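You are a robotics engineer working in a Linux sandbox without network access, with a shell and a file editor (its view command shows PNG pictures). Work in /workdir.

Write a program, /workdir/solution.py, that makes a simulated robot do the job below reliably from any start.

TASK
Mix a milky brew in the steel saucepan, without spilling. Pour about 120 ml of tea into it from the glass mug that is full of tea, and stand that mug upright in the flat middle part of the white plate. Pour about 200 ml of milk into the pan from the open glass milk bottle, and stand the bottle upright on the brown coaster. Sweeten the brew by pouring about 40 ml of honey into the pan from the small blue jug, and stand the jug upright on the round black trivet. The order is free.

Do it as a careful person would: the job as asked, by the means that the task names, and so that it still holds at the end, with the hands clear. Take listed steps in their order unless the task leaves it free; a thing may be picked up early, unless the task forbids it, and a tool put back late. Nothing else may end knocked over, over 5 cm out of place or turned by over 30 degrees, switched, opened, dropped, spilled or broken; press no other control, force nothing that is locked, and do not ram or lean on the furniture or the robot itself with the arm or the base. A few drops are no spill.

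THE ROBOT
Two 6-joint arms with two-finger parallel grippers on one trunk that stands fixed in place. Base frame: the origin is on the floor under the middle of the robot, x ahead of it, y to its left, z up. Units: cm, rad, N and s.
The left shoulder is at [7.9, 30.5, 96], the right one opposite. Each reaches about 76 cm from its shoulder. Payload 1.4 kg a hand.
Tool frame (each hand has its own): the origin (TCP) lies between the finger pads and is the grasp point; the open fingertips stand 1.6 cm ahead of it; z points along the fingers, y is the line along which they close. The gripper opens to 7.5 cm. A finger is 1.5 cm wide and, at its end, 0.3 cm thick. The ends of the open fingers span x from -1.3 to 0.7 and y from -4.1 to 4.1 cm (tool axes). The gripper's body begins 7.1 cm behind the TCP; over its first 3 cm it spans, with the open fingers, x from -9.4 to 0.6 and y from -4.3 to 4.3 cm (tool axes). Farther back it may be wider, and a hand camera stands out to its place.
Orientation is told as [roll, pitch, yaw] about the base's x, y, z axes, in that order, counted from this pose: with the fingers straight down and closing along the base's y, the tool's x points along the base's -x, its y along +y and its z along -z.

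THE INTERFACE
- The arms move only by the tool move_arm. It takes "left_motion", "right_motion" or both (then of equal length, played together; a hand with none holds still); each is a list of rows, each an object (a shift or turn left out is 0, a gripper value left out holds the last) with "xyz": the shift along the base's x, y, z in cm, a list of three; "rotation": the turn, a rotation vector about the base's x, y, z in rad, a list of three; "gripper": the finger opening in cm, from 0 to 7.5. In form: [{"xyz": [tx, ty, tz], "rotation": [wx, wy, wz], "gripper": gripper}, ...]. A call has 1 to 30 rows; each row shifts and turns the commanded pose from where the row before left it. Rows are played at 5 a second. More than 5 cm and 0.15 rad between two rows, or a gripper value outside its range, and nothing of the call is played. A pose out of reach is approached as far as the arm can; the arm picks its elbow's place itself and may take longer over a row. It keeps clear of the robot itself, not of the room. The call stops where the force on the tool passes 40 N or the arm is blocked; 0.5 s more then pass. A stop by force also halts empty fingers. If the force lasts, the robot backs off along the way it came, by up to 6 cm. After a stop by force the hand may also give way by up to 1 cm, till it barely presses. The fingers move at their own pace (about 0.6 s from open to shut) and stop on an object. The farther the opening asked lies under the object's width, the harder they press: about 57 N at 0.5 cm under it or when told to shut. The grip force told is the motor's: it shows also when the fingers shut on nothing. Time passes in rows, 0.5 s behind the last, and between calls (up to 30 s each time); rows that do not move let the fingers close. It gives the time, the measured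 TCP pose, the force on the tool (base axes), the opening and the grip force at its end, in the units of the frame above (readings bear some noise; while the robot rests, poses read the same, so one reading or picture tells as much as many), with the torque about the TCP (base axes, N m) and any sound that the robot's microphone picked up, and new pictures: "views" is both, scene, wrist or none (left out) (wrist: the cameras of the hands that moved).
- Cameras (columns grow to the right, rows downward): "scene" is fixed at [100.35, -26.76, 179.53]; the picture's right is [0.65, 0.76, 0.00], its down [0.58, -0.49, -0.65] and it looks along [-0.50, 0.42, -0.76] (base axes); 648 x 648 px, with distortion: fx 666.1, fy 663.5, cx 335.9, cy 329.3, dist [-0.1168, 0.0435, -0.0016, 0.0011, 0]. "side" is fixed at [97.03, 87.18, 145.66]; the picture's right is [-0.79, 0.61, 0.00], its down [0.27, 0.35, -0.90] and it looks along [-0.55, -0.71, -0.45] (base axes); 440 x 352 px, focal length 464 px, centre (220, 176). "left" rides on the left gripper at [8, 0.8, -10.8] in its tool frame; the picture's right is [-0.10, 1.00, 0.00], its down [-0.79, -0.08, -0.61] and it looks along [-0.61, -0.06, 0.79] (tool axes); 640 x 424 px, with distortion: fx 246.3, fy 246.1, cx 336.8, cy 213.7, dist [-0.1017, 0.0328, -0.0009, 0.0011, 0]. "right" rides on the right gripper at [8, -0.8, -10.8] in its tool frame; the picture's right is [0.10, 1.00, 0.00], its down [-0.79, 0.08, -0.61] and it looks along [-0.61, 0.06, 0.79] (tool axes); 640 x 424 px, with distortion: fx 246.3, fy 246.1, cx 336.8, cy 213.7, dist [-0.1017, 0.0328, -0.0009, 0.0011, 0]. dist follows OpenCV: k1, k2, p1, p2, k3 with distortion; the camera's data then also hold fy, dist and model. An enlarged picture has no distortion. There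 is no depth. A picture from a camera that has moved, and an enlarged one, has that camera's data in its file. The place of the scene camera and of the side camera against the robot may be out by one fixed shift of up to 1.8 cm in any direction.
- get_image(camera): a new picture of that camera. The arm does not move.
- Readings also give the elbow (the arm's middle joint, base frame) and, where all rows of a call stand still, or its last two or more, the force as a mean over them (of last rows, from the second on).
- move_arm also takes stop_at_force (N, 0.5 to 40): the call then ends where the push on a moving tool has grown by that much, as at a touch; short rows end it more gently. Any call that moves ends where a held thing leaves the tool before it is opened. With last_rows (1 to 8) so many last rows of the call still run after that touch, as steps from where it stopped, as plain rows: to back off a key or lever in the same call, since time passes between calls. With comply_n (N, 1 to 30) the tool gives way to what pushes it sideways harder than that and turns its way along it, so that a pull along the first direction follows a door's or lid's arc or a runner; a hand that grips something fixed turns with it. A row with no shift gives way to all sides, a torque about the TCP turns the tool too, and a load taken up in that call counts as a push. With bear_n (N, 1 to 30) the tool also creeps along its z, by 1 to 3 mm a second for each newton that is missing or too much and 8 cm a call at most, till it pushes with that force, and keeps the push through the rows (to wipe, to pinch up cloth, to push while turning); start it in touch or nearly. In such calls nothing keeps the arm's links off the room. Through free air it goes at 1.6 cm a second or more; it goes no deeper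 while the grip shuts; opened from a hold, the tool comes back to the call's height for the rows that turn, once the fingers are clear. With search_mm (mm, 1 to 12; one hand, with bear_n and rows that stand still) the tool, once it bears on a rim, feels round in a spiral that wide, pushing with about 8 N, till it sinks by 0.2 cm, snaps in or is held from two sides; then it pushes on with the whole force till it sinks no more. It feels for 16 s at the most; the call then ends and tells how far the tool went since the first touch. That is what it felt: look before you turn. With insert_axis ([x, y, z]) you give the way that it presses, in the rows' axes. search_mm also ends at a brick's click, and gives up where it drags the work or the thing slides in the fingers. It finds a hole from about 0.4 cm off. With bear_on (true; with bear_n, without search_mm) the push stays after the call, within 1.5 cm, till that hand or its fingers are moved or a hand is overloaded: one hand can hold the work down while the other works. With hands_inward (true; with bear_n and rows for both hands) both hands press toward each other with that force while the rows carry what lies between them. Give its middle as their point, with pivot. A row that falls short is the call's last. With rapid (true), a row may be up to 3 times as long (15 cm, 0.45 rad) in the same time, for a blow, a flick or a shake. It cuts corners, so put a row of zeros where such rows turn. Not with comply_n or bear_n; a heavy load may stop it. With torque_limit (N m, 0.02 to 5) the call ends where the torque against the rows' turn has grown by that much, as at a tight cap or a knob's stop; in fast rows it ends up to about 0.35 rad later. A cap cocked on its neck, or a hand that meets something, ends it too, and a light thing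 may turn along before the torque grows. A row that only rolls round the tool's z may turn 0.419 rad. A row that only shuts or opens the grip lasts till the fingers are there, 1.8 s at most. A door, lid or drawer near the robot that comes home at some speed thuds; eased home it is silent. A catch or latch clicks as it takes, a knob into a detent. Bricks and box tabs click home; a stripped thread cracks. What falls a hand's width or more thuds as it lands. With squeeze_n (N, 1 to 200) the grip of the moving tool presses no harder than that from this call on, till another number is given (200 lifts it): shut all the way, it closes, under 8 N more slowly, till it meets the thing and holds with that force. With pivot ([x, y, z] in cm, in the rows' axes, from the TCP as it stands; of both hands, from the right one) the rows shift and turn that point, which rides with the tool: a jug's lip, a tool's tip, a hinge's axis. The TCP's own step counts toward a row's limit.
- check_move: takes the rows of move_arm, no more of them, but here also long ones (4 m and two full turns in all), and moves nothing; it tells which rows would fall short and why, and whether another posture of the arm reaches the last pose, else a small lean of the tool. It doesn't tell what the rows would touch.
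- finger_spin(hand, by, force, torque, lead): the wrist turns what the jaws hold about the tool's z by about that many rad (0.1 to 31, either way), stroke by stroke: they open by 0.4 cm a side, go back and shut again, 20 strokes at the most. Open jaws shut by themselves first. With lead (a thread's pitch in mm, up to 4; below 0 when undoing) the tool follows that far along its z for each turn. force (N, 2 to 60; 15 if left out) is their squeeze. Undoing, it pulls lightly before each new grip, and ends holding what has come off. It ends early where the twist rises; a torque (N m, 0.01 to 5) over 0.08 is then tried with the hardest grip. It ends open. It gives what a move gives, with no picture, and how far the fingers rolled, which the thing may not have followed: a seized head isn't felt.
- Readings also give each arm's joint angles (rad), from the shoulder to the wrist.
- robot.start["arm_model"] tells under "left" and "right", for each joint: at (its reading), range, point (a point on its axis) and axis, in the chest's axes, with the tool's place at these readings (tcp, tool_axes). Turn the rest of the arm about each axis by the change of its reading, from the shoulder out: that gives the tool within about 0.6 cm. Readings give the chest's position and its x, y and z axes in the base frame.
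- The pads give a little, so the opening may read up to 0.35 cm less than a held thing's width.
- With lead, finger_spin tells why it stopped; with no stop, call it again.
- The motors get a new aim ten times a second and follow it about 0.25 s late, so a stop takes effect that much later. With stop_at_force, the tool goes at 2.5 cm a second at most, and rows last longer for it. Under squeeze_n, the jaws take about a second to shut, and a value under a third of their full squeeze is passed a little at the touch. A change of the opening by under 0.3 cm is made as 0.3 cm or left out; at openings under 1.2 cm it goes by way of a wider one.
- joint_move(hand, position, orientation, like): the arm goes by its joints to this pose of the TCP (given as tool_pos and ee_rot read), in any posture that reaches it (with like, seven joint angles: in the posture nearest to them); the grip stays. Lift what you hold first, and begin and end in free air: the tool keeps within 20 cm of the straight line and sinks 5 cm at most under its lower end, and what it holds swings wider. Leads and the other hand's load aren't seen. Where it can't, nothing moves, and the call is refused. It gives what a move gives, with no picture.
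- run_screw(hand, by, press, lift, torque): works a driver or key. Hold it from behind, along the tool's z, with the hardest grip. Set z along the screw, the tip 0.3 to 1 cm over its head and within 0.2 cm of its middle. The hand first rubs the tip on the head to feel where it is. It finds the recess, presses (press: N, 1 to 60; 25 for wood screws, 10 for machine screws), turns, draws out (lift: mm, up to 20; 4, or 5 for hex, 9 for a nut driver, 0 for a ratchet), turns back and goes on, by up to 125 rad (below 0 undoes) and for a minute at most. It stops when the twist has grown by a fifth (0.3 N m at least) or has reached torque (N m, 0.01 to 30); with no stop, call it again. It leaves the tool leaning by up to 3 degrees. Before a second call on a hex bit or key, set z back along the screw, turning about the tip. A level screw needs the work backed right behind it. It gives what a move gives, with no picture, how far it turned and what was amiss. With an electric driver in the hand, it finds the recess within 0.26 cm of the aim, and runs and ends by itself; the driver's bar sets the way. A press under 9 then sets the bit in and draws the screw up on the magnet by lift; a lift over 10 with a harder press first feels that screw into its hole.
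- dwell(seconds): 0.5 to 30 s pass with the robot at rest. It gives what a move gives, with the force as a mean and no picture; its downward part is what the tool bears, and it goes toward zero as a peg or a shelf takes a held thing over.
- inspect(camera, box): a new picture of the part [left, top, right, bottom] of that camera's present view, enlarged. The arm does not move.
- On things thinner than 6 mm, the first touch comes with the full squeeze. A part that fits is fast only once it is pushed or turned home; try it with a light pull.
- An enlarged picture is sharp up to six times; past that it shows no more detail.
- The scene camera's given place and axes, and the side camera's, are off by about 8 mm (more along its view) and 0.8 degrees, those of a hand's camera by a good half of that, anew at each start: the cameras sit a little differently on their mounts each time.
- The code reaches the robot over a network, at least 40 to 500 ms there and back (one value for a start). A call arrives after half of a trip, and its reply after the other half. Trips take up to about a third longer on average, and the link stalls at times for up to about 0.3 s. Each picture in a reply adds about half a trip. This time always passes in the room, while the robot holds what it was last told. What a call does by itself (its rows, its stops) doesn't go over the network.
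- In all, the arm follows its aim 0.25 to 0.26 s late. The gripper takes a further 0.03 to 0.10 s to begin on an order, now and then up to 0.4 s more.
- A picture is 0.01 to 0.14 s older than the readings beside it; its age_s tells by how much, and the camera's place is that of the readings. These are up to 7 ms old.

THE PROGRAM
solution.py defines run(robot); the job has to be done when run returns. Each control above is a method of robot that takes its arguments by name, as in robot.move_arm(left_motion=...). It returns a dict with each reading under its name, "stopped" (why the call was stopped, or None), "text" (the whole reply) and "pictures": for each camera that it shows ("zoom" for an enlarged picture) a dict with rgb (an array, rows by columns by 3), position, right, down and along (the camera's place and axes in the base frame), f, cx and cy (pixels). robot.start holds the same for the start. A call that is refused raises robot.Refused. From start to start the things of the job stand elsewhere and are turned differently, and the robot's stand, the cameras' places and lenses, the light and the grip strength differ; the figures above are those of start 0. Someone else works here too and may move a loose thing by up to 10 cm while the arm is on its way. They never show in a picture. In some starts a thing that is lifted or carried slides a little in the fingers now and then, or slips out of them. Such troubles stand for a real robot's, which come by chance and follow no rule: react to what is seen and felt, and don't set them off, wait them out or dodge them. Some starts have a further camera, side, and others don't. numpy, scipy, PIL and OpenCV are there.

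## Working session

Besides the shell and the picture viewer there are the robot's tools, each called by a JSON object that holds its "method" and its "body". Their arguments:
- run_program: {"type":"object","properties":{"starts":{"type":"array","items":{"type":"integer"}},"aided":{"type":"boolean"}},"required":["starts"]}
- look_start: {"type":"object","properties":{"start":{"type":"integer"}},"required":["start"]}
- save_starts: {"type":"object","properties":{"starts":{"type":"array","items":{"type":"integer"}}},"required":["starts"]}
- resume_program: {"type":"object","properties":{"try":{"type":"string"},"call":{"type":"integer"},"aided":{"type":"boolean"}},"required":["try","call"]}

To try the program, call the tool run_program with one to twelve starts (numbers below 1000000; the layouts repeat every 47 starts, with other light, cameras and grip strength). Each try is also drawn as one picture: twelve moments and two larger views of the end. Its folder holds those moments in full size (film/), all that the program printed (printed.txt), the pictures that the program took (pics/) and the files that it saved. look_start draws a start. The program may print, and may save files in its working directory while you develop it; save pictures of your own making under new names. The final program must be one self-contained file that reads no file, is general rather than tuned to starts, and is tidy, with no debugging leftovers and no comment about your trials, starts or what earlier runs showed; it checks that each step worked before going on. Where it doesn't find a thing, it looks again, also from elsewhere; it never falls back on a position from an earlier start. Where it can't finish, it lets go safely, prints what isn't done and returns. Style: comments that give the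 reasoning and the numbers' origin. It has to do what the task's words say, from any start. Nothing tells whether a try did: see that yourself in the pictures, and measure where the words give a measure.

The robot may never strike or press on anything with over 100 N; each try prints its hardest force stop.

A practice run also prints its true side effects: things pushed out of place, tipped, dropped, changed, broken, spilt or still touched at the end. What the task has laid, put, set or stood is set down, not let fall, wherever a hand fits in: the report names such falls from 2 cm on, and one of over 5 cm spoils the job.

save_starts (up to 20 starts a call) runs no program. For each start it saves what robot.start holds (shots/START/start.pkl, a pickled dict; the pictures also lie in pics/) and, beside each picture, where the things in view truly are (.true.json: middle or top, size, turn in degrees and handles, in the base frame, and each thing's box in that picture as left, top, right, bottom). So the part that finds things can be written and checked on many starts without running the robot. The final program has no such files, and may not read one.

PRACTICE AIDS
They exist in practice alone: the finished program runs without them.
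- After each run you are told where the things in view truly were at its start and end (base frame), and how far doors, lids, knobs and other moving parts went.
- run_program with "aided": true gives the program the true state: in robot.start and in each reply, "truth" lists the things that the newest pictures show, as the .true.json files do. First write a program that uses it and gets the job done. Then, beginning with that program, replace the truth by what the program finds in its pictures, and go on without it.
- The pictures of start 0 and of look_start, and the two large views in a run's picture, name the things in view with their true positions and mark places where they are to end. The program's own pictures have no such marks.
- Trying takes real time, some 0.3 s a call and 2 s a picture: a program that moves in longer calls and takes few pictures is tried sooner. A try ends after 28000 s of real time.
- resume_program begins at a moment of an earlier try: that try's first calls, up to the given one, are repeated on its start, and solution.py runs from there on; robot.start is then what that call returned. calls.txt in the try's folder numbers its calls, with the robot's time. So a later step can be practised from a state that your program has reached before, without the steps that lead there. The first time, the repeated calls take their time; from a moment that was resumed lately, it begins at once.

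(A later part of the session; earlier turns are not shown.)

```bash
cd /workdir; cat src/a_head.py src/b_arm.py src/c_shapes.py
```

```text
"""Pours tea, milk and honey into the saucepan and stands each vessel on its mat."""

import copy
import itertools
from typing import NamedTuple

import cv2
import numpy as np
from scipy.integrate import cumulative_trapezoid
from scipy.interpolate import PchipInterpolator
from scipy.ndimage import distance_transform_edt
from scipy.optimize import least_squares
from scipy.spatial.transform import Rotation, Slerp

DEG = np.pi / 180
UP = np.array([0.0, 0.0, 1.0])
COUNTER = 90.0  # height of the worktop, cm


class Trouble(Exception):
    """A step did not work out."""


# ---------------------------------------------------------------- geometry

def unit(v):
    return v / (np.linalg.norm(v, axis=-1, keepdims=True) + 1e-12)


def turn(axis, angle=1.0):
    """Rotation matrices about `axis` by `angle` times its length (both may be arrays)."""
    vec = np.asarray(axis, float) * np.asarray(angle, float)[..., None]
    return Rotation.from_rotvec(vec.reshape(-1, 3)).as_matrix().reshape(vec.shape + (3,))


def turn_vector(R):
    return Rotation.from_matrix(R).as_rotvec()


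def heading(azimuth):
    a = np.asarray(azimuth, float)
    return np.stack([np.cos(a), np.sin(a), 0 * a], -1)


def azimuth_of(v):
    return np.arctan2(v[..., 1], v[..., 0])


def wrap(angle):
    return (angle + np.pi) % (2 * np.pi) - np.pi


def grid(xs, ys, zs):
    return np.stack(np.meshgrid(xs, ys, zs, indexing="ij"), -1).reshape(-1, 3).astype(float)


def span(half, step):
    count = int(round(half / step))
    return step * np.arange(-count, count + 1)


def spline(points, count):
    """`count` evenly spaced points on a smooth curve through the given ones."""
    points = np.array(points, float)
    run = np.r_[0, np.cumsum(np.linalg.norm(np.diff(points, axis=0), axis=1))]
    return PchipInterpolator(run, points)(np.linspace(0, run[-1], count))


class Pose(NamedTuple):
    """Position and axes of a frame; either may hold a stack of them."""
    p: np.ndarray
    R: np.ndarray

    def __matmul__(self, other):
        return Pose(self.p + (self.R @ other.p[..., None])[..., 0], self.R @ other.R)

    def inverse(self):
        back = np.swapaxes(self.R, -1, -2)
        return Pose(-(back @ self.p[..., None])[..., 0], back)

    def carry(self, points):
        """Points (n, 3) of this frame in the outer one."""
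        return self.p[..., None, :] + points @ np.swapaxes(self.R, -1, -2)

    def shifted(self, by):
        return Pose(self.p + by, self.R)

    def full(self):
        """The same with both members spread to one stack shape."""
        shape = np.broadcast_shapes(self.p.shape[:-1], self.R.shape[:-2])
        return Pose(np.broadcast_to(self.p, shape + (3,)), np.broadcast_to(self.R, shape + (3, 3)))

    def at(self, index):
        p, R = self.full()
        return Pose(p[index], R[index])


def upright(position, yaw=0.0):
    return Pose(np.asarray(position, float), turn(UP, yaw))


def chain(*paths):
    """Poses and stacks of poses joined into one stack."""
    paths = [path.full() for path in paths]
    return Pose(np.vstack([path.p.reshape(-1, 3) for path in paths]),
                np.vstack([path.R.reshape(-1, 3, 3) for path in paths]))


# ---------------------------------------------------------------- the arm's build
# Lengths and limits are those of robot.start["arm_model"] with its joints turned to zero.

SIDE = {"left": 1.0, "right": -1.0}
UPPER_ARM, FOREARM, FOREARM_BEND, WRIST_LINK = 26.4, 25.22, 0.240, 7.4
WRIST = np.array([-4.4, 0.0, -16.63])  # where the last two joint axes cross, tool frame
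LIMITS = np.array([[-2.5, -1.536, 0.035, -1.536, -1.536, -2.059],
                   [2.5, 2.059, 3.054, 1.536, 1.536, 2.059]])
STIFFNESS = np.array([8000, 8000, 8000, 1000, 1000, 1000])  # N cm per rad, measured under load
OPEN = 7.5
PARKED = 75 * DEG  # an idle arm swings this far outward, where it hides nothing


def shoulder(hand):
    """The point of the first joint's axis at shoulder height."""
    return np.array([6.0, 30.0 * SIDE[hand], 96.0])


def tool_axes(azimuth, pitch):
    """Fingers toward `azimuth`, `pitch` below the level, closing level, camera underneath."""
    return turn(UP, azimuth) @ turn([0, 1, 0], np.pi / 2 + pitch)


def joint_angles(hand, tool):
    """Inverse kinematics; out of reach, the arm is stretched toward the pose."""
    p, R = tool.full()
    wrist = p + R @ WRIST - shoulder(hand)
    swing = azimuth_of(wrist)
    M = turn(UP, -swing) @ R
    pitch = np.arctan2(M[..., 0, 2], M[..., 2, 2]) % (2 * np.pi)
    x = np.hypot(wrist[..., 0], wrist[..., 1]) - 2 - WRIST_LINK * np.sin(pitch)
    z = wrist[..., 2] - WRIST_LINK * np.cos(pitch)
    bend = np.arccos(np.clip((x * x + z * z - UPPER_ARM ** 2 - FOREARM ** 2) / (2 * UPPER_ARM * FOREARM), -1, 1))
    lift = np.arctan2(x, z) - np.arctan2(FOREARM * np.sin(bend), UPPER_ARM + FOREARM * np.cos(bend))
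    elbow = bend + FOREARM_BEND
    return np.stack([swing, lift, elbow, pitch - lift - elbow, np.arcsin(np.clip(-M[..., 1, 2], -1, 1)),
                     np.arctan2(M[..., 1, 0], M[..., 1, 1])], -1)


def joint_places(hand, angles):
    """The elbow, the first joint of the wrist, and the point where its last two axes cross."""
    slants = np.cumsum(angles[..., 1:4], -1) - [0, FOREARM_BEND, 0]
    outward = heading(angles[..., :1])
    links = outward * np.sin(slants)[..., None] + UP * np.cos(slants)[..., None]
    return shoulder(hand) + 2 * outward + np.cumsum(links * [[UPPER_ARM], [FOREARM], [WRIST_LINK]], -2)


def tool_pose(hand, angles):
    """Forward kinematics."""
    R = turn(UP, angles[..., 0]) @ turn([0, 1, 0], angles[..., 1:4].sum(-1))
    R = R @ turn([1, 0, 0], angles[..., 4]) @ turn(UP, angles[..., 5])
    return Pose(joint_places(hand, angles)[..., 2, :] - R @ WRIST, R)


def sag(hand, tool, centre):
    """By how much each joint gives under 1 N that hangs at `centre` (tool frame)."""
    tool, angles = tool.full(), joint_angles(hand, tool)
    elbow, wrist, cross = np.moveaxis(joint_places(hand, angles), -2, 0)
    across, first = heading(angles[..., 0] + np.pi / 2), shoulder(hand) + 2 * heading(angles[..., 0])
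    axes = np.stack([0 * across + UP, across, across, across, np.cross(across, unit(cross - wrist)), tool.R[..., 2]], -2)
    levers = (tool.p + tool.R @ centre)[..., None, :] - np.stack([first, first, elbow, wrist, cross, cross], -2)
    return -np.cross(axes, levers)[..., 2] / STIFFNESS


def posture(hand, tool):
    """The room left to the arm's limits (cm; below zero the pose is out of reach), and the
    centres of balls that cover the arm from the wrist to the shoulder."""
    angles = joint_angles(hand, tool)
    elbow, wrist, cross = np.moveaxis(joint_places(hand, angles), -2, 0)
    missed = np.linalg.norm(tool.p + tool.R @ WRIST - cross, axis=-1)
    stretch = np.linalg.norm(wrist - shoulder(hand) - 2 * heading(angles[..., 0]), axis=-1) + missed
    # A joint's room counts as the way that a point 22 cm from its axis could still go. With the
    # wrist under 9 cm from the first axis, that joint would have to whip round.
    room = np.minimum.reduce([22 * np.minimum(angles - LIMITS[0], LIMITS[1] - angles).min(-1),
                              1.5 * (UPPER_ARM + FOREARM - stretch),
                              np.linalg.norm((cross - shoulder(hand))[..., :2], axis=-1) - 9])
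    yaw_motor = cross + 6 * np.cross(unit(cross - wrist), heading(angles[..., 0] + np.pi / 2))
    balls = [yaw_motor] + [wrist + (elbow - wrist) * t for t in np.linspace(0, 1, 6)]
    balls += [elbow + (shoulder(hand) - elbow) * t for t in (0.25, 0.5, 0.75)]
    return room, np.stack(balls, -2)


ARM_BALL = 3.8  # radius of those balls


def hand_balls(hand, opening):
    """Balls (x, y, z, radius; tool frame) that cover the hand, measured in pictures of it.
    The fingers are triangular plates that thicken from 0.3 cm at the tip to 2.3 cm."""
    balls = []
    for z, top, thick in [(1.2, -0.7, 0.4), (0, -1.8, 0.5), (-1.2, -2.7, 0.7), (-2.4, -3.5, 1.1),
                          (-3.8, -4.9, 1.6), (-5.8, -8.5, 2.3)]:
        r = thick / 2
        for x in np.linspace(0.7 - r, top + r, int((0.7 - top) / (1 + r)) + 2):
            balls += [(x, side * (opening / 2 + r), z, r) for side in (-1, 1)]
    balls += [(x, y, -8.1, 1.0) for x in np.linspace(-0.4, -8.4, 5) for y in np.linspace(-3.3, 3.3, 5)]
    balls += [(-4.4, 0, z, 3.0) for z in (-11.5, -14.5, -17.5, -20.5)]
    balls += [(x, 0.09 * x * SIDE[hand], -11.9, 0.7) for x in (0, 1.6, 3.2, 4.8, 6.4)]  # camera stalk
    balls += [(8.65, 0.8 * SIDE[hand], -11.6, 1.5)]  # camera
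    return np.array(balls)


def sweep(hand, start, end, count=12):
    """Tool poses from `start` to `end` on an arc about the shoulder. Two poses that hold a
    vessel upright differ by a turn about the vertical, so it stays upright between them."""
    t = np.linspace(0, 1, count)
    polar, axes = [], []
    for pose in (start, end):
        wrist = pose.p + pose.R @ WRIST - shoulder(hand)
        polar.append(np.array([azimuth_of(wrist), np.hypot(*wrist[:2]), wrist[2]]))
        axes.append(turn(UP, -polar[-1][0]) @ pose.R)
    swing, radius, height = (polar[0] + (polar[1] - polar[0]) * t[:, None]).T
    R = turn(UP, swing) @ turn(turn_vector(axes[1] @ axes[0].T), t) @ axes[0]
    return Pose(shoulder(hand) + heading(swing) * radius[:, None] + UP * height[:, None] - R @ WRIST, R)


def line(start, end, count=6):
    """Tool poses on the straight line from `start` to `end`."""
    t = np.linspace(0, 1, count)
    return Pose(start.p + (end.p - start.p) * t[:, None], turn(turn_vector(end.R @ start.R.T), t) @ start.R)


def placed(balls, pose):
    """Balls (x, y, z, radius) of a frame in the outer one."""
    centres = pose.carry(balls[:, :3])
    return np.concatenate([centres, np.broadcast_to(balls[:, 3:], centres.shape[:-1] + (1,))], -1)


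def arm_screens(hand, tool, opening):
    """Balls that hide what the arm hides, grown a little to close the gaps between them."""
    links = posture(hand, tool)[1]
    links = np.concatenate([links, np.full(links.shape[:-1] + (1,), ARM_BALL + 1)], -1)
    return np.concatenate([links, placed(hand_balls(hand, opening) + [0, 0, 0, 0.45], tool)], -2)


def hanging(hand, swing):
    """The arm folded behind the worktop's edge with its fingers down, swung outward by `swing`."""
    swing *= SIDE[hand]
    return Pose(shoulder(hand) + 20 * heading(swing) + 4 * UP, tool_axes(swing, 90 * DEG))


def lookout(hand, swing=-8 * DEG):
    """High over the worktop's edge, from where the hand's camera overlooks all within reach."""
    swing *= SIDE[hand]
    return Pose(shoulder(hand) + 24 * heading(swing) + 18 * UP, tool_axes(swing, 52 * DEG))


# ---------------------------------------------------------------- the things' shapes

def circle(z, radius, count):
    return heading((np.arange(count) + 0.5) * 2 * np.pi / count) * radius + z * UP


def in_mm(length):
    return np.clip(10 * length + 0.5, 0, 399).astype(int)


class Shape:
    """A body of revolution about z, with its origin under its foot and its handle or front toward x.

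    wall:   (z, radius) up the outside.
    rings:  edges that run round it, as (z, radius, roundness, part). The edge is the outline of a
            torus with that minor radius: its outer one, or its inner one if the value is negative.
            `part` tells whether "all" of it shows or only the "near" or "far" half.
    handle: (radius, z) along the handle's middle; `girth` is its half thickness and half width.
    spout:  how far the rim is drawn out opposite the handle, and over what angle.
    labels: (azimuth, half the angle it spans, bottom, top) of each paper label, and of the white field in one.
    inside: (z, radius) up the cavity.
    patch:  (z, radius) of circles that lie in its plainly coloured part.
    colour: that part's usual colour and how much it varies, as View.colour tells it.
    """

    def __init__(self, wall, rings, patch, colour, glass=False, flat=False,
                 handle=None, girth=None, spout=None, labels=(), inside=None):
        self.wall, self.rings, self.glass, self.flat = spline(wall, 40), rings, glass, flat
        self.patch, self.colour = np.vstack([circle(z, r, 7) for z, r in patch]), np.array(colour)
        self.handle = None if handle is None else spline(handle, 20)
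        self.girth, self.spout, self.labels = girth, spout, labels
        self.inside = None if inside is None else spline(inside, 60)
        self.height = max([self.wall[-1, 0]] + [z + abs(round_) for z, _, round_, _ in rings])
        self.width = self.wall[:, 1].max()
        self.centre = 0.36 * self.height * UP  # of gravity, about half full
        self.balls = self._surface_balls()
        self._to_body, self._to_handle = self._distance_tables()

    def radius(self, z):
        return np.interp(z, *self.wall.T)

    def _distance_tables(self):
        """Signed distance to the body, and distance to the handle's middle, over (radius, z) in mm."""
        r, z = np.mgrid[:400, :400] / 10
        solid, off_handle = (r <= self.radius(z)) & (z <= self.height), np.ones(r.shape, bool)
        if self.handle is not None:
            off_handle[tuple((10 * spline(self.handle, 200)).round().astype(int).T)] = False
        return (distance_transform_edt(~solid) - distance_transform_edt(solid)) / 10, distance_transform_edt(off_handle) / 10

    def handle_gap(self, points):
        """Distance of points (in the shape's frame) from the handle."""
        if self.handle is None:
            return np.full(points.shape[:-1], np.inf)
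        (thick, wide), (x, y, z) = self.girth, np.moveaxis(points, -1, 0)
        aside = np.maximum(np.abs(y) - (wide - thick), 0)
        return np.sqrt(self._to_handle[in_mm(x), in_mm(z)] ** 2 + np.minimum(x, 0) ** 2 + aside ** 2) - thick

    def body_gap(self, points):
        return self._to_body[in_mm(np.hypot(points[..., 0], points[..., 1])), in_mm(points[..., 2])]

    def _surface_balls(self):
        """Points of the surface, about 2 cm apart, in the form of hand_balls."""
        heights = np.linspace(0, self.height, int(self.height / 2) + 2)
        points = np.vstack([circle(z, self.radius(z), int(3 * self.radius(z))) for z in heights])
        balls = np.c_[points, np.zeros(len(points))]
        if self.handle is not None:
            balls = np.vstack([balls, [(r, 0, z, self.girth[1]) for r, z in self.handle[1::2]]])
        return balls

    def outline(self, eye, body=True, details=True):
        """Points and tangents of the edges seen from `eye`, all in the shape's frame.
        The details are the edges that tell how it is turned."""
        parts = []
        if body:
            parts += ([] if self.flat else self._sides(eye)) + [self._ring(eye, *ring) for ring in self.rings]
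        if details:
            parts += [self._label(eye, *label) for label in self.labels]
        if details and self.handle is not None:
            middle = np.insert(self.handle, 1, 0, axis=1)
            along = unit(np.gradient(middle, axis=0))
            across = unit(np.cross(along, middle - eye))
            half = np.hypot(self.girth[0] * np.hypot(across[:, 0], across[:, 2]), self.girth[1] * across[:, 1])
            parts += [(middle + side * half[:, None] * across, along) for side in (-1, 1)]
        points, tangents = (np.vstack(column) for column in zip(*parts))
        seen = np.ones(len(points), bool)
        if not self.flat:
            rays = points[:, None] + unit(eye - points)[:, None] * np.arange(0.5, 20, 0.5)[:, None]
            hidden = ((self.body_gap(rays) < -0.25) & (rays[..., 2] > 0)).any(1)
            from_above = (points[:, 2] > self.height - 0.6) & (eye[2] > self.height)
            seen = ~hidden | from_above | (self.glass & (points[:, 2] > self.height - 2.5))
        self.last_groups = np.concatenate([np.full(len(a), i) for i, (a, b) in enumerate(parts)])[seen]  # DEV
        return points[seen], unit(tangents[seen])

    def _sides(self, eye):
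        """The two lines along which sight grazes the wall."""
        # As many points as keep them about as far apart in the picture as those of the rings.
        length = np.ptp(self.wall[:, 0]) * np.hypot(*eye[:2]) / np.linalg.norm(eye - self.height / 2 * UP)
        z = np.linspace(*self.wall[[0, -1], 0], int(9 * length / self.width) + 2)
        r, slope = self.radius(z), (self.radius(z + 0.1) - self.radius(z - 0.1)) / 0.2
        cosine = (r + slope * (eye[2] - z)) / np.hypot(*eye[:2])
        z, r, slope, cosine = (column[np.abs(cosine) < 0.97] for column in (z, r, slope, cosine))
        parts = []
        for side in (-1, 1):
            out = heading(azimuth_of(eye) + side * np.arccos(cosine))
            points = out * r[:, None] + z[:, None] * UP
            plain = (z < self.height - 2.3) | (out[:, 0] > -0.6) | (self.spout is None)
            parts.append((points[plain], np.cross(out - slope[:, None] * UP, points - eye)[plain]))
        return parts

    def _ring(self, eye, z, r, roundness, part):
        points = circle(z, r, int(56 * r / self.width))
        if self.spout and z > self.height / 2:
            points[:, :2] *= 1 + self.spout_bulge(azimuth_of(points))[:, None] / r
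        along = np.roll(points, -1, 0) - np.roll(points, 1, 0)
        across = unit(np.cross(along, eye - points)) * np.sign(eye[2] - z)
        near = points[:, :2] @ eye[:2] > r * r
        shown = {"all": near | True, "near": near, "far": ~near}[part]
        return (points + roundness * across)[shown], along[shown]

    def _label(self, eye, middle, half, bottom, top):
        angles = middle + np.linspace(-half, half, 17)
        edge = np.vstack([grid(angles, [bottom, top], [0]), grid(angles[[0, -1]], np.linspace(bottom, top, 7), [1])])
        out = heading(edge[:, 0])
        points = out * self.radius(edge[:, 1:2]) + edge[:, 1:2] * UP
        near = (out * unit(eye - points)).sum(1) > 0.2
        return points[near], np.where(edge[:, 2:], UP, np.cross(UP, out))[near]

    def labelled(self, azimuths, heights, margin):
        """Whether those places of the wall lie under a label, or within `margin` cm of one."""
        covered = np.zeros(np.broadcast_shapes(np.shape(azimuths), np.shape(heights)), bool)
        for middle, half, _, top in self.labels:
            covered |= (np.abs(wrap(azimuths - middle)) < half + margin / self.width) & (heights < top + margin)
        return covered

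    def volume(self, level):
        """What the cavity holds up to that level, ml."""
        z, r = self.inside.T
        return np.interp(level, z, cumulative_trapezoid(np.pi * r ** 2, z, initial=0))

    def retained(self, tilts):
        """What stays in it at those tilts: in each slice, the part of the circle that lies below
        the highest point that the liquid has to pass on its way out."""
        (z, r), tilts = self.inside.T, np.asarray(tilts)[..., None]
        floor = z * np.cos(tilts) - r * np.sin(tilts)
        weir = np.maximum.accumulate(floor[..., ::-1], -1)[..., ::-1]
        edge = np.clip((z * np.cos(tilts) - weir) / (r * np.sin(tilts)), -1, 1)
        return np.trapezoid(r ** 2 * (np.arccos(edge) - edge * np.sqrt(1 - edge ** 2)), z)

    def lip(self, azimuth):
        """The point of the rim that way."""
        z, r = self.inside[-1]
        return heading(azimuth) * (r + self.spout_bulge(azimuth)) + z * UP

    def spout_bulge(self, azimuth):
        out, angle = self.spout or (0, 1)
        return out * np.exp(-(wrap(azimuth - np.pi) / angle) ** 2)


SHAPES = {
    "mug": Shape(
        wall=[(0.3, 3.2), (3, 3.18), (5, 3.22), (8, 3.42), (10, 3.68), (11.9, 4.0)],
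        rings=[(11.95, 3.86, 0.14, "all"), (0.3, 2.9, 0.3, "near"), (0.6, 3.05, 0.0, "near")], glass=True,
        patch=[(2, 1.8), (4, 1.8), (6, 1.8)], colour=[(-0.65, 0.07, -0.02), (0.25, 0.14, 0.05)],
        handle=[(3.9, 9.4), (5.4, 9.45), (6.0, 9.0), (5.8, 7.3), (4.95, 5.5), (3.5, 4.7)], girth=(0.4, 0.6),
        inside=[(0.6, 2.9), (3, 2.92), (5, 2.96), (8, 3.16), (10, 3.42), (12.1, 3.75)]),
    "bottle": Shape(
        wall=[(0.8, 3.6), (8, 3.6), (10.1, 3.38), (13.2, 2.62), (16.3, 1.88), (18.6, 1.85)],
        rings=[(18.6, 1.65, 0.2, "all"), (17.1, 1.9, 0.12, "near"), (0.7, 2.9, 0.7, "near")],
        labels=[(0.0, 75 * DEG, 1.1, 7.8), (np.pi, 63 * DEG, 1.4, 6.72), (np.pi, 55 * DEG, 1.55, 6.15)],
        glass=True, patch=[(9.0, 1.2), (9.7, 2.0)], colour=[(0.42, -0.15, 0.04), (0.2, 0.09, 0.04)],
        inside=[(0.6, 3.0), (1.2, 3.35), (8, 3.35), (10.1, 3.13), (13.2, 2.37), (16.3, 1.6), (18.8, 1.5)]),
    "jug": Shape(
        wall=[(0.4, 2.8), (1.5, 3.3), (3.4, 3.75), (5.5, 3.42), (7.75, 2.98), (9.7, 3.08)],
        rings=[(9.8, 2.92, 0.17, "all"), (0.4, 2.35, 0.4, "near")], spout=(0.85, 0.42),
        patch=[(1.5, 2.2), (3, 2.8), (5, 2.2)], colour=[(-0.55, -0.62, -0.08), (0.45, 0.17, 0.06)],
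        handle=[(3.3, 8.25), (4.6, 8.7), (6.2, 8.1), (7.08, 6.4), (6.5, 4.5), (5.2, 3.1), (4, 2.6)], girth=(0.43, 0.62),
        inside=[(0.5, 2.5), (1.5, 2.97), (3.4, 3.42), (5.5, 3.1), (7.75, 2.66), (10, 2.78)]),
    "pan": Shape(
        wall=[(1.0, 8.2), (2, 8.5), (4, 8.65), (8.2, 8.8)], rings=[(8.6, 9.33, 0.07, "all"), (8.3, 9.0, -0.3, "all")],
        patch=[(8, 4), (8, 7)], colour=[(-0.25, -0.16, 0.02), (0.5, 0.09, 0.04)],
        handle=[(9.3, 7.5), (13.3, 8.7), (16, 9.6), (20, 10.6), (27, 11.5)], girth=(0.85, 1.2)),
    "plate": Shape(
        wall=[(0, 6), (1.7, 10)], rings=[(1.75, 9.85, 0.15, "all")], flat=True,
        patch=[(1.2, 6), (1.5, 8.5)], colour=[(0.29, -0.08, -0.01), (0.14, 0.07, 0.04)]),
    "coaster": Shape(
        wall=[(0, 5), (0.6, 5)], rings=[(0.5, 4.9, 0.1, "far"), (0.1, 4.9, 0.1, "near")], flat=True,
        patch=[(0.6, 2.5), (0.6, 4)], colour=[(-0.06, 0.33, 0.07), (0.25, 0.09, 0.04)]),
    "trivet": Shape(
        wall=[(0, 8.5), (1.8, 8.5)], rings=[(1.4, 8.1, 0.4, "all")], flat=True,
        patch=[(1.7, 5), (1.7, 6.5), (1.7, 7.7)], colour=[(-0.42, -0.12, -0.01), (0.22, 0.08, 0.04)]),
}


class Grip(NamedTuple):
    """A way to grip a vessel across its axis."""
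    height: float
    short: float    # how far the grasp point stays short of the axis
    pitches: tuple  # of the fingers below the level, degrees
    handles: tuple  # angles from the fingers' direction round to the vessel's handle, degrees
    ways: tuple     # (back, up) from where the open hand may come, and to where it may leave
    pours: tuple = ()  # angles from the fingers' direction round to the lip; empty if it can't pour
    width: float = 6.5   # of what lies between the pads
    loose: float = 5.6   # an opening under this tells that the vessel has slid too far to go on
    amiss: tuple = ()    # (from, to, forward, up): fingers that shut to such an opening should be moved so
    drop: float = 0.0    # the way in ends with so many cm straight down
    tells: tuple = ((0, -9, 0),)  # (opening, short, height): the least `short` and `height` that an opening goes with

    def mended(self, hold, opening):
        """The vessel's pose in the tool frame, slid as far as the opening tells that it must have."""
        tool, (openings, shorts, heights) = hold.inverse(), np.transpose(self.tells)
        back = -unit(tool.R[:, 2] * [1, 1, 0])
        lack = np.interp(opening, openings, shorts) - tool.p @ back, np.interp(opening, openings, heights) - tool.p[2]
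        return tool.shifted(np.maximum(lack, 0) @ [back, UP]).inverse()


class Job(NamedTuple):
    liquid: str
    millilitres: float
    mat: str
    seat: float      # height at which the vessel stands on its mat
    leeway: float    # how far from the mat's middle it may be put
    empty: float     # the vessel's own weight, N
    density: float   # N per ml
    usual: float     # about how much it holds at first, ml
    dry: float       # up to this tilt nothing runs out of it, degrees
    steepest: float  # the largest tilt that the pour may need, degrees
    throw: float     # how far the stream may have arced beyond the lip when it passes the pan's rim
    grips: tuple

    def weight(self, volume=None):
        return self.empty + self.density * (self.usual if volume is None else volume)


# Mug and bottle pour to the side of the fingers: the wrist rolls, which costs no reach, and the
# weight bears on the pads instead of twisting between them.
SIDEWAYS = (90, -90, 72, -72, 58, -58)
JOBS = {
    # The jug's handle is in the way of such a grip. It is taken from above with its spout toward the
    # hand's camera, which then looks into it, and pours by raising the fingers. So steep a hand
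    # doesn't reach far, so the jug is taken anew by a flat grip on its neck for the trivet.
    "jug": Job("honey", 40, "trivet", 1.8, 4.5, 2.2, 0.0139, 112, 50, 97, 0.5, (
        Grip(8.9, 0.85, (80, 74), (0, 12, -12), ((1.0, 5.5), (7.0, 2.0)), (180,), 6.1, amiss=(6.17, 7.0, 0.0, 0.45)),
        Grip(8.5, 0.0, (70, 55), (0, 30, -30, 180, 150, -150), ((2.5, 6.0),)),
        Grip(8.4, 0.5, (10, 18, 26), (0, 25, -25, 180, 160, -160), ((9.0, 3.0), (7.0, 6.0), (3.0, 7.0))))),
    # The mug's rim is wider than the hand opens, so the hand passes under it, with the handle between
    # the fingers or away from them. It stops short of the axis, or the handle would meet the palm.
    "mug": Job("tea", 120, "plate", 0.8, 0.0, 2.2, 0.0098, 205, 39, 80, 2.5, (
        Grip(6.0, 0.5, (26, 30), (180, 170, -170, 160, -160, 0, 20, -20, 40, -40), ((8.5, 2.0), (7.5, 0.5)), SIDEWAYS,
             6.9, 6.75, (6.0, 6.9, 0.25, 0.3), tells=((6.45, 1.5, 0), (7.05, 0.5, 0), (7.5, -0.3, 0))),)),
    # The bottle would slide and swing in a grip on its tapering shoulder, so it is held by its body, at
    # its centre of gravity. That is within 0.3 cm of the hand's opening: the fingers come down over the taper.
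    "bottle": Job("milk", 200, "coaster", 0.6, 0.0, 3.8, 0.0101, 355, 39, 94, 2.5, (
        Grip(7.0, 0.3, (22, 26, 30), tuple(range(-170, 181, 10)), ((9.0, 3.0), (7.5, 1.0)), SIDEWAYS,
             6.9, 6.5, drop=3.8, tells=((5.0, -9, 13.7), (6.45, -9, 10.7), (6.7, -9, 9.2), (6.8, -9, 0))),)),
}
```

```bash
cd /workdir; cat src/d_vision.py src/d_x.py
```

```text
# ---------------------------------------------------------------- pictures

class View:
    """A picture with its camera. `mend` corrects the camera's given pose."""

    def __init__(self, picture, mend=None):
        axes = np.array([picture["right"], picture["down"], picture["along"]], float).T
        self.camera = Pose(np.array(picture["position"], float), axes)
        if mend is not None:
            self.camera = mend @ self.camera
        self.eye = self.camera.p
        self.rgb = picture["rgb"]
        self.focal = np.array([picture["f"], picture.get("fy", picture["f"])])
        self.centre = np.array([picture["cx"], picture["cy"]]) - 0.5
        self.dist = picture.get("dist")
        self.size = np.array(self.rgb.shape[1::-1])
        self.screens = np.zeros((0, 4))  # balls (x, y, z, radius) that may hide things
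        self.white = np.zeros(3)         # the tone that colours are counted from
        self._tones, self._edges = {}, {}

    def box_round(self, points):
        """The box, of the picture's own proportions and inside it, that holds the points."""
        pixels = self.project(points)
        low, high = np.maximum(pixels.min(0), 0), np.minimum(pixels.max(0), self.size)
        half = self.size * np.clip(((high - low) / self.size).max(), 1 / 6, 1) / 2  # sharp up to six times
        middle = np.clip((low + high) / 2, half, self.size - half)
        return [int(v) for v in np.r_[middle - half, middle + half]]

    def project(self, points):
        d = (points - self.eye) @ self.camera.R
        xy = d[..., :2] / np.maximum(d[..., 2:], 1e-3)
        if self.dist is not None:
            k1, k2, p1, p2 = self.dist[:4]
            x, y = xy[..., 0], xy[..., 1]
            r2 = np.minimum(x * x + y * y, 4)
            gain = 1 + k1 * r2 + k2 * r2 * r2
            xy = np.stack([x * gain + 2 * p1 * x * y + p2 * (r2 + 2 * x * x),
                           y * gain + p1 * (r2 + 2 * y * y) + 2 * p2 * x * y], -1)
        return xy * self.focal + self.centre

    def scale(self, point):
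        """Pixels to the cm at that point."""
        return self.focal[0] / max((point - self.eye) @ self.camera.R[:, 2], 1)

    def frames(self, pixels):
        return ((pixels > 2) & (pixels < self.size - 3)).all(-1)

    def sees(self, points):
        return self.frames(self.project(points)) & (sight_gap(self.eye, points, self.screens) > 0)

    def tone(self, blur):
        """The smoothed picture in log units, where shade and colour cast are mere offsets."""
        blur = round(blur * 4) / 4
        if blur not in self._tones:
            self._tones[blur] = cv2.GaussianBlur(np.log(self.rgb.astype(np.float32) + 15), (0, 0), blur)
        return self._tones[blur]

    def colour(self, points, blur=1.0):
        """Brightness, redness (against blue) and greenness at the points, counted from `white`."""
        tone = sample(self.tone(blur), self.project(points)) - self.white
        return tone @ np.array([[1 / 3, 1, -0.5], [1 / 3, 0, 1], [1 / 3, -1, -0.5]])

    def edges(self, blur):
        """Per pixel (cos, sin) of twice the edge normal's angle, times the edge's distinctness.
        Summed along an outline, edges that follow it add up and clutter cancels."""
        blur = round(blur * 2) / 2
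        if blur not in self._edges:
            fine = max(0.75, blur / 2)
            gy, gx = (fine * slope for slope in np.gradient(self.tone(fine), axis=(0, 1)))
            xx, yy, xy = (gx * gx).sum(-1), (gy * gy).sum(-1), (gx * gy).sum(-1)
            field = np.dstack([xx - yy, 2 * xy]) / (xx + yy + FAINT ** 2)[..., None]
            self._edges[blur] = cv2.GaussianBlur(field, (0, 0), max(0.5, 0.7 * blur))
        return self._edges[blur]

    def normals(self, points, tangents):
        """The pixels of an outline, and its normals there."""
        pixels = self.project(points)
        along = unit(self.project(points + 0.02 * tangents) - pixels)
        return pixels, along[..., ::-1] * [1, -1]

    def edge_profile(self, pixels, normals, offsets, blur):
        """How distinct (0 to 1) an edge is at each offset along each normal."""
        step = offsets[1] - offsets[0]
        across = np.r_[offsets[0] - step, offsets, offsets[-1] + step][:, None] * normals[:, None, None]
        along = np.array([-2, 0, 2])[:, None, None] * blur * (normals[:, ::-1] * [-1, 1])[:, None, None]
        grid = pixels[:, None, None] + along + across
        tone = sample(self.tone(blur), grid).mean(1)
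        slope = np.linalg.norm(tone[:, 2:] - tone[:, :-2], axis=-1) / (2 * step) * blur
        return slope ** 2 / (slope ** 2 + FAINT ** 2) * self.frames(grid[:, 1, 1:-1])


FAINT = 0.045  # slope of the tone (per blur width) that counts as half an edge; grain stays below it


def sample(image, pixels):
    flat = pixels.reshape(-1, 2).astype(np.float32)
    padded = np.resize(flat, (len(flat) // 1024 + 1, 1024, 2))
    values = cv2.remap(image, padded, None, cv2.INTER_LINEAR, borderMode=cv2.BORDER_REPLICATE)
    return values.reshape(-1, image.shape[2])[:len(flat)].reshape(pixels.shape[:-1] + image.shape[2:])


def sight_gap(eye, points, balls):
    """By how much the lines of sight to the points miss the balls (..., n, 4)."""
    rays, to_balls = points - eye, balls[..., :3] - eye
    length = np.linalg.norm(rays, axis=-1, keepdims=True)
    along = (rays / length) @ np.swapaxes(to_balls, -1, -2)
    nearest = np.clip(along, 0, length)
    miss = np.sqrt(np.maximum((to_balls ** 2).sum(-1)[..., None, :] - 2 * along * nearest + nearest ** 2, 0))
    return (miss - balls[..., None, :, 3]).min(-1, initial=99.0)


def seen_outline(view, shape, pose, **parts):
    """The shape's outline as the view would show it, in the base frame."""
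    points, tangents = shape.outline((view.eye - pose.p) @ pose.R, **parts)
    return pose.carry(points), tangents @ pose.R.T


def match(view, points, tangents, shifts, slack):
    """How well the outline follows edges at each shift, allowing it to be `slack` cm off."""
    _, normals = view.normals(points, tangents)
    double = np.c_[normals[:, 0] ** 2 - normals[:, 1] ** 2, 2 * normals[:, 0] * normals[:, 1]]
    pixels = view.project(points + shifts[:, None])
    field = sample(view.edges(np.clip(slack * view.scale(points.mean(0)), 1, 10)), pixels)
    return ((field * double).sum(-1) * view.frames(pixels)).mean(-1)


def fit(view, shape, pose, spread, reach):
    """Draws the shape's outline onto the picture's edges, from at most `reach` cm off.
    `spread` is how far the pose may be wrong (three shifts, three turns).
    Gives the pose and the share of its visible outline that lies on edges."""
    middle = np.array([0, 0, shape.height / 2])
    stiffness, moved = 1 / (np.array(spread, float) + 1e-5) ** 2, np.zeros(6)
    scale = view.scale(pose.carry(middle)[0])
    for width in np.geomspace(reach * scale / 2, min(reach * scale / 2, max(0.05 * scale, 1.25)), 7):
        points, tangents = seen_outline(view, shape, pose)
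        seen = view.sees(points)
        if seen.sum() < max(10, 0.2 * len(seen)):
            return pose, 0.0
        points, centre = points[seen], pose.carry(middle)[0]
        pixels, normals = view.normals(points, tangents[seen])
        slopes = np.stack([((view.project(points + 0.01 * e) - pixels) * normals).sum(1) / 0.01 for e in np.eye(3)], -1)
        slopes = np.hstack([slopes, np.cross(points - centre, slopes)])
        blur = float(np.clip(width / 3, 0.75, 3))
        offsets = np.arange(-3 * width, 3 * width + 1e-6, max(0.6 * blur, width / 8))
        profile, step = view.edge_profile(pixels, normals, offsets, blur), np.zeros(6)
        # Each point is drawn to the mean of the edges near it, the harder the more distinct they are.
        for narrowing in np.linspace(1, 0.58, 8):
            window = np.exp(-0.5 * ((offsets - (slopes @ step)[:, None]) / (width * narrowing)) ** 2)
            mass = (profile * window).sum(1)
            aims = (profile * window) @ offsets / (mass + 1e-9)
            weights = mass / (mass + 0.15 * window.sum(1) + 1e-9) / (2 * width ** 2)
            step = np.linalg.solve(slopes.T @ (weights[:, None] * slopes) + np.diag(stiffness),
                                   slopes.T @ (weights * aims) - stiffness * moved)
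        moved += step
        R = turn(step[3:]) @ pose.R
        pose = Pose(centre + step[:3] - R @ middle, R)
    return pose, float(np.mean([np.interp(at, offsets, row) for at, row in zip(slopes @ step, profile)]))


def peaks(shifts, scores, count, apart):
    """Indices of the best scores, no two of them closer than `apart`."""
    scores, found = scores.copy(), []
    while len(found) < count and np.isfinite(scores.max()):
        found.append(scores.argmax())
        scores[np.linalg.norm(shifts - shifts[found[-1]], axis=1) < apart] = -np.inf
    return found


def likeness(view, shape, points):
    """How well (0 to 1) the colour at each point suits the shape."""
    usual, spread = shape.colour
    off = (((view.colour(points, 1.5) - usual) / spread) ** 2).sum(-1)
    return view.frames(view.project(points)) / (1 + (off / 4) ** 2)


def on_edges(view, shape, pose, details=True):
    """How well (up to 1) the outline lies on edges; 0 if too little of it shows."""
    points, tangents = seen_outline(view, shape, pose, details=details)
    seen = view.sees(points)
    return float(match(view, points[seen], tangents[seen], np.zeros((1, 3)), 0.06)[0]) if seen.mean() > 0.25 else 0.0


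def judge(view, shape, pose):
    """How sure it is that the thing is there: outline (up to 1) and colour (up to 0.4)."""
    patch = pose.carry(shape.patch)
    plain = view.sees(patch)
    return on_edges(view, shape, pose, not shape.glass) + 0.4 * (likeness(view, shape, patch[plain]).mean() if plain.any() else 0.5)


def shown(view, shape, pose):
    """The share of the thing's outline that nothing hides."""
    return view.sees(seen_outline(view, shape, pose)[0]).mean()


def label_scores(view, shape, pose, turns):
    """How well the blue of the labels is where it should be with the bottle turned by each of `turns`.
    The front label has blue in every column; the back one is white with a blue border."""
    angles = np.arange(0, 2 * np.pi, 2 * DEG)
    points = pose.carry(heading(angles) * shape.width + np.linspace(2.6, 5.4, 8)[:, None, None] * UP)
    seen = view.sees(points) & ((heading(angles) @ pose.R.T * unit(view.eye - points)).sum(-1) > 0.25)
    blue = np.clip((-0.55 - np.sort(view.colour(points)[..., 1], axis=0)[1]) / 0.15, -1, 1) * seen.mean(0)
    expected = np.interp(np.abs(wrap(angles - turns[:, None])) / DEG, [72, 78, 114, 120, 122, 128], [1, -1, -1, 1, 1, -1])
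    return expected @ blue / 75


def turn_scores(view, shape, pose, turns):
    """How well the handle lies on edges with the thing turned by each of `turns` about its axis."""
    if shape.labels:
        return label_scores(view, shape, pose, turns)
    scores = np.zeros(len(turns))
    core = np.array([(0, 0, z, shape.radius(z)) for z in np.arange(2, shape.height - 1)])
    for i, angle in enumerate(turns):
        turned = pose @ upright(np.zeros(3), angle)
        points, tangents = seen_outline(view, shape, turned, body=False)
        seen = view.sees(points)
        if shape.glass:  # before the glass itself, its streaks would pass for a handle
            seen &= sight_gap(view.eye, view.eye + 2 * (points - view.eye), placed(core, pose)) > 0.1
        if seen.any():
            scores[i] = match(view, points[seen], tangents[seen], np.zeros((1, 3)), 0.15)[0] * seen.sum() / 40
        if not shape.glass:
            scores[i] += 0.4 * likeness(view, shape, turned.carry(np.insert(shape.handle[5:15], 1, 0, axis=1))).mean()
    return scores


def all_round(shape):
    """Turns about the axis that move the thing's outermost point by 0.3 cm each."""
    return np.arange(0, 2 * np.pi, 0.3 / np.hypot(*shape.balls[:, :2].T).max())


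def faced(view, shape, pose):
    """The pose turned about its axis so that its details are where the picture has them."""
    if shape.flat:
        return pose
    turns = all_round(shape)
    return pose @ upright(np.zeros(3), turns[turn_scores(view, shape, pose, turns).argmax()])


def candidates(view, shape, tiles, shifts, slack, count, others=None):
    """The likeliest poses of the thing, best first. Each of the poses `tiles` is tried at all
    `shifts`, which must be small enough to leave the outline much the same.
    Places that one of the things `others` takes up are left out."""
    places, scores, axes = [], [], []
    for tile in tiles:
        patch = tile.carry(shape.patch)
        # Some of the patch may be hidden, so its better half counts.
        colours = np.sort(likeness(view, shape, patch + shifts[:, None]))[:, len(patch) // 2:].mean(-1)
        likely = colours >= 0.4 * colours.max() + 1e-3
        for name, pose in (others or {}).items():
            likely &= np.linalg.norm((tile.p + shifts - pose.p)[:, :2], axis=1) > SHAPES[name].width + shape.width - 3
        if likely.any():
            points, tangents = seen_outline(view, shape, tile, details=False)
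            seen = view.sees(points) | (len(tiles) > 1)
            if seen.any():
                scores.append(match(view, points[seen], tangents[seen], shifts[likely], slack) + 0.3 * colours[likely])
                places.append(tile.p + shifts[likely])
                axes += [tile.R] * likely.sum()
    if not places:
        return []
    places, scores = np.vstack(places), np.concatenate(scores)
    return [Pose(places[i], axes[i]) for i in peaks(places, scores, count, 4 * slack)]


def locate(view, shape, guess, across, tilt=0.07, others=None, roam=0.0, turned=False):
    """Finds the thing near a guess that is up to `across` cm and about `tilt` rad off. It may also
    have been moved `roam` cm over the worktop, or `turned`. Gives its pose and judge's verdict."""
    sight = middle_of(shape, guess) - view.eye
    distance, along = np.linalg.norm(sight), unit(sight)
    side = unit(np.cross(along, view.camera.R[:, 1]))
    across = max(across, 3.0 * (roam > 0))
    step = max(0.15, across / 10)
    shifts = grid(span(across, step), span(across, step), span(min(across, 0.1 * distance), 0.05 * distance))
    shifts = shifts @ np.array([side, np.cross(along, side), along])
    tiles = [guess.shifted(by) for by in grid(span(roam, 5), span(roam, 5), [0]) if np.hypot(*by[:2]) < roam + 3]
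    best = guess, 0.0
    for pose in candidates(view, shape, tiles, shifts, 0.8 * step, 3 + 2 * (roam > 0), others):
        pose = faced(view, shape, pose) if turned else pose
        pose, _ = fit(view, shape, pose, [min(across, 1.0)] * 3 + [tilt, tilt, 0.15], 0.15 + 1.2 * step + 3 * tilt)
        best = max(best, (pose, judge(view, shape, pose)), key=lambda pair: pair[1])
    return best


def follow(view, shape, guess, shifts, spread, details=True):
    """Finds the thing at one of small `shifts` from where it was; the least shift wins a tie."""
    points, tangents = seen_outline(view, shape, guess, details=details)
    seen = view.sees(points)
    if not seen.any():
        return guess, 0.0
    scores = match(view, points[seen], tangents[seen], shifts, 0.08) - 0.04 * np.linalg.norm(shifts, axis=1)
    pose, _ = fit(view, shape, guess.shifted(shifts[scores.argmax()]), spread, 0.2 + 4 * max(spread[3:5]))
    return pose, judge(view, shape, pose)


def middle_of(shape, pose):
    return pose.p + pose.R[..., 2] * shape.height / 2


def at_height(view, point, height):
    """The point slid along the line of sight to that height: a picture tells distance poorly."""
    return view.eye + (point - view.eye) * (height - view.eye[2]) / (point[2] - view.eye[2])


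def stood(view, shape, pose, height):
    """The seen pose made upright and brought to the height that the thing stands at."""
    middle = at_height(view, middle_of(shape, pose), height + shape.height / 2)
    return upright(np.r_[middle[:2], height], azimuth_of(pose.R[:, 0]))


def resect(view, seen, things):
    """Where a hand's camera truly is among the things, from the directions in which it saw them.
    Gives the turn that mends its axes, and the shift from its given place to that among the things."""
    bearings = unit(np.array([middle_of(SHAPES[name], pose) - view.eye for name, pose in seen.items()]))
    places = np.array([middle_of(SHAPES[name], things[name]) - view.eye for name in seen])

    def misfit(x):  # in units of what each may be off: bearings 0.4 deg, the hand 4 deg, the map 3 cm, height 0.5 cm
        off = (bearings @ turn(x[:3]).T - unit(places - x[3:])) / 0.007
        return np.r_[off.ravel(), x[:3] / 0.07, x[3:] / [3.0, 3.0, 0.5]]

    x = least_squares(misfit, np.zeros(6), loss="cauchy", f_scale=1.5, x_scale=[0.02] * 3 + [1] * 3).x
    return turn(x[:3]), x[3:]


def worktop_tone(view):
    """The median tone of the worktop, which is mostly bare."""
    points = grid(np.arange(42, 80, 2.0), np.arange(-40, 50, 2.0), [COUNTER])
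    return np.median(sample(view.tone(1), view.project(points[view.sees(points)])), 0)


class Fingers:
    """The outline of the open fingers as their hand's camera sees it (tool frame)."""
    height = 0.0
    LOWER_EDGE = spline([(0.7, 3.98, 1.22), (0.7, 4.19, -0.08), (0.7, 4.55, -1.78), (0.7, 5.31, -3.58), (0.7, 6.0, -5.28)], 22)
    UPPER_EDGE = spline([(-0.68, 3.75, 1.22), (-1.83, 3.75, -0.08), (-2.79, 3.75, -1.38), (-3.57, 3.75, -2.58)], 14)

    def outline(self, eye):
        edges = [edge * [1, side, 1] for edge in (self.LOWER_EDGE, self.UPPER_EDGE) for side in (-1, 1)]
        return np.vstack(edges), unit(np.vstack([np.gradient(edge, axis=0) for edge in edges]))


def mount_error(view, tool):
    """The correction (tool frame) that makes the hand's camera see the fingers where they are."""
    shifts = grid(*[span(1.5, 0.1)] * 3)
    scores = match(view, *seen_outline(view, Fingers(), tool), shifts, 0.08) - 0.02 * (shifts ** 2).sum(1)
    seen, _ = fit(view, Fingers(), tool.shifted(shifts[scores.argmax()]), [0.4] * 3 + [0.005] * 3, 0.15)
    return seen.inverse() @ tool




# ---------------------------------------------------------------- gauging

def slid_down(view, shape, pose):
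    """How far below `pose` the held mug or bottle has slid. Clear glass takes on whatever is behind
    it, so only the edges of its thick foot and of its labels count, and no slide is likeliest."""
    points, tangents = shape.outline((view.eye - pose.p) @ pose.R)
    marks = (points[:, 2] < (8.0 if shape.labels else 1.4)) & (np.abs(tangents[:, 2]) < 0.5)
    if not marks.any():
        return 0.0
    drops = np.arange(-0.9, 2.0, 0.03)
    scores = match(view, pose.carry(points[marks]), tangents[marks] @ pose.R.T, -drops[:, None] * pose.R[:, 2], 0.05)
    best = (scores - 0.08 * np.minimum(np.abs(drops) / 0.3, 1) - 0.03 * np.abs(drops)).argmax()
    slid_down.dev = scores[best], np.where(np.abs(drops - drops[best]) > 0.25, scores, -1).max()  # DEV
    return float(drops[best]) if scores[best] > 0.15 else 0.0


def swung(view, shape, tool, hold):
    """The hold of the jug or bottle, which may have slid, and swung about the line between the pads.
    It changes only if the outline then fits well, and clearly better."""
    shifts, tried = grid(span(0.8, 0.1), [0], span(0.8, 0.1)) @ tool.R.T, []
    for angle in span(24 * DEG, 2 * DEG):
        guess = tool @ Pose(np.zeros(3), turn([0, 1, 0], angle)) @ hold
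        points, tangents = seen_outline(view, shape, guess)
        seen = view.sees(points)
        if seen.any():
            scores = match(view, points[seen], tangents[seen], shifts, 0.08) - 0.04 * np.linalg.norm(shifts, axis=1)
            tried.append((scores.max() - 0.1 * abs(angle) - min(0.7 * abs(angle), 0.05), guess.shifted(shifts[scores.argmax()])))
    if not tried:
        return hold
    found, _ = fit(view, shape, max(tried, key=lambda pair: pair[0])[1], [0.2] * 3 + [0.02, 0.02, 0.04], 0.3)
    now, before = on_edges(view, shape, found), on_edges(view, shape, tool @ hold)
    swung.dev = now, before  # DEV
    return tool.inverse() @ found if now > max(before + 0.06, 0.42 if shape.glass else 0.5) else hold


def amber_area(view, pose):
    """How much (square cm) of the jug's spout shows honey: a band, under 1 cm high, that is
    redder than both the jug's dark inside above it and its blue wall below."""
    step = 0.05
    points = grid(np.arange(-4.9, -2.0, step), span(1.4, step), [SHAPES["jug"].height - 0.1])
    above, here, below = (view.colour(pose.carry(points + [x, 0, 0]), 0.75)[:, 1] for x in (0.8, 0, -0.8))
    return float(np.clip((here - np.maximum(above, below) - 0.25) / 0.2, 0, 1).sum() * step ** 2)


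def liquid_volume(view, shape, pose, expected, doubt):
    """What an upright glass vessel holds, by the edge that its level draws on the near wall."""
    levels = np.arange(2.0, 11.5, 0.03)
    azimuths = azimuth_of((view.eye - pose.p) @ pose.R) + span(57 * DEG, 3 * DEG)
    outward = heading(azimuths) * (shape.radius(levels) - 0.25)[:, None, None]  # the glass is that thick
    heights = levels[:, None] - outward @ pose.R[2] / pose.R[2, 2]  # the level stays level if the vessel leans
    points = pose.carry(outward + heights[..., None] * UP)
    bare = ~shape.labelled(azimuths, heights, 0.3) & view.frames(view.project(points))
    step = view.colour(points - 0.12 * pose.R[:, 2]) - view.colour(points + 0.12 * pose.R[:, 2])
    if shape.labels:  # milk hides all behind it, so its level is the lowest edge of any kind
        strength = np.tanh(np.linalg.norm(step, axis=-1) / 0.1)
    else:  # tea takes the blue out of whatever is behind it, and leaves the red
        strength = 0.6 * np.tanh(step @ [-1, 1 / 2, 1 / 3] / 0.15) + 0.4 * np.tanh(step[..., 1] / 0.1)
    scores = (strength * bare).sum(1) / (bare.sum(1) + 3)
    if shape.labels:
        scores = scores - 0.5 * np.r_[np.zeros(10), np.maximum.accumulate(np.maximum(scores - 0.3, 0))[:-10]]
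    volumes = shape.volume(levels)
    best = (scores - 0.1 * np.minimum(((volumes - expected) / doubt) ** 2, 3)).argmax()
    liquid_volume.dev = scores[best], np.where(np.abs(levels - levels[best]) > 0.4, scores, -1).max()  # DEV
    return float(volumes[best]) if scores[best] > 0.2 else None
```

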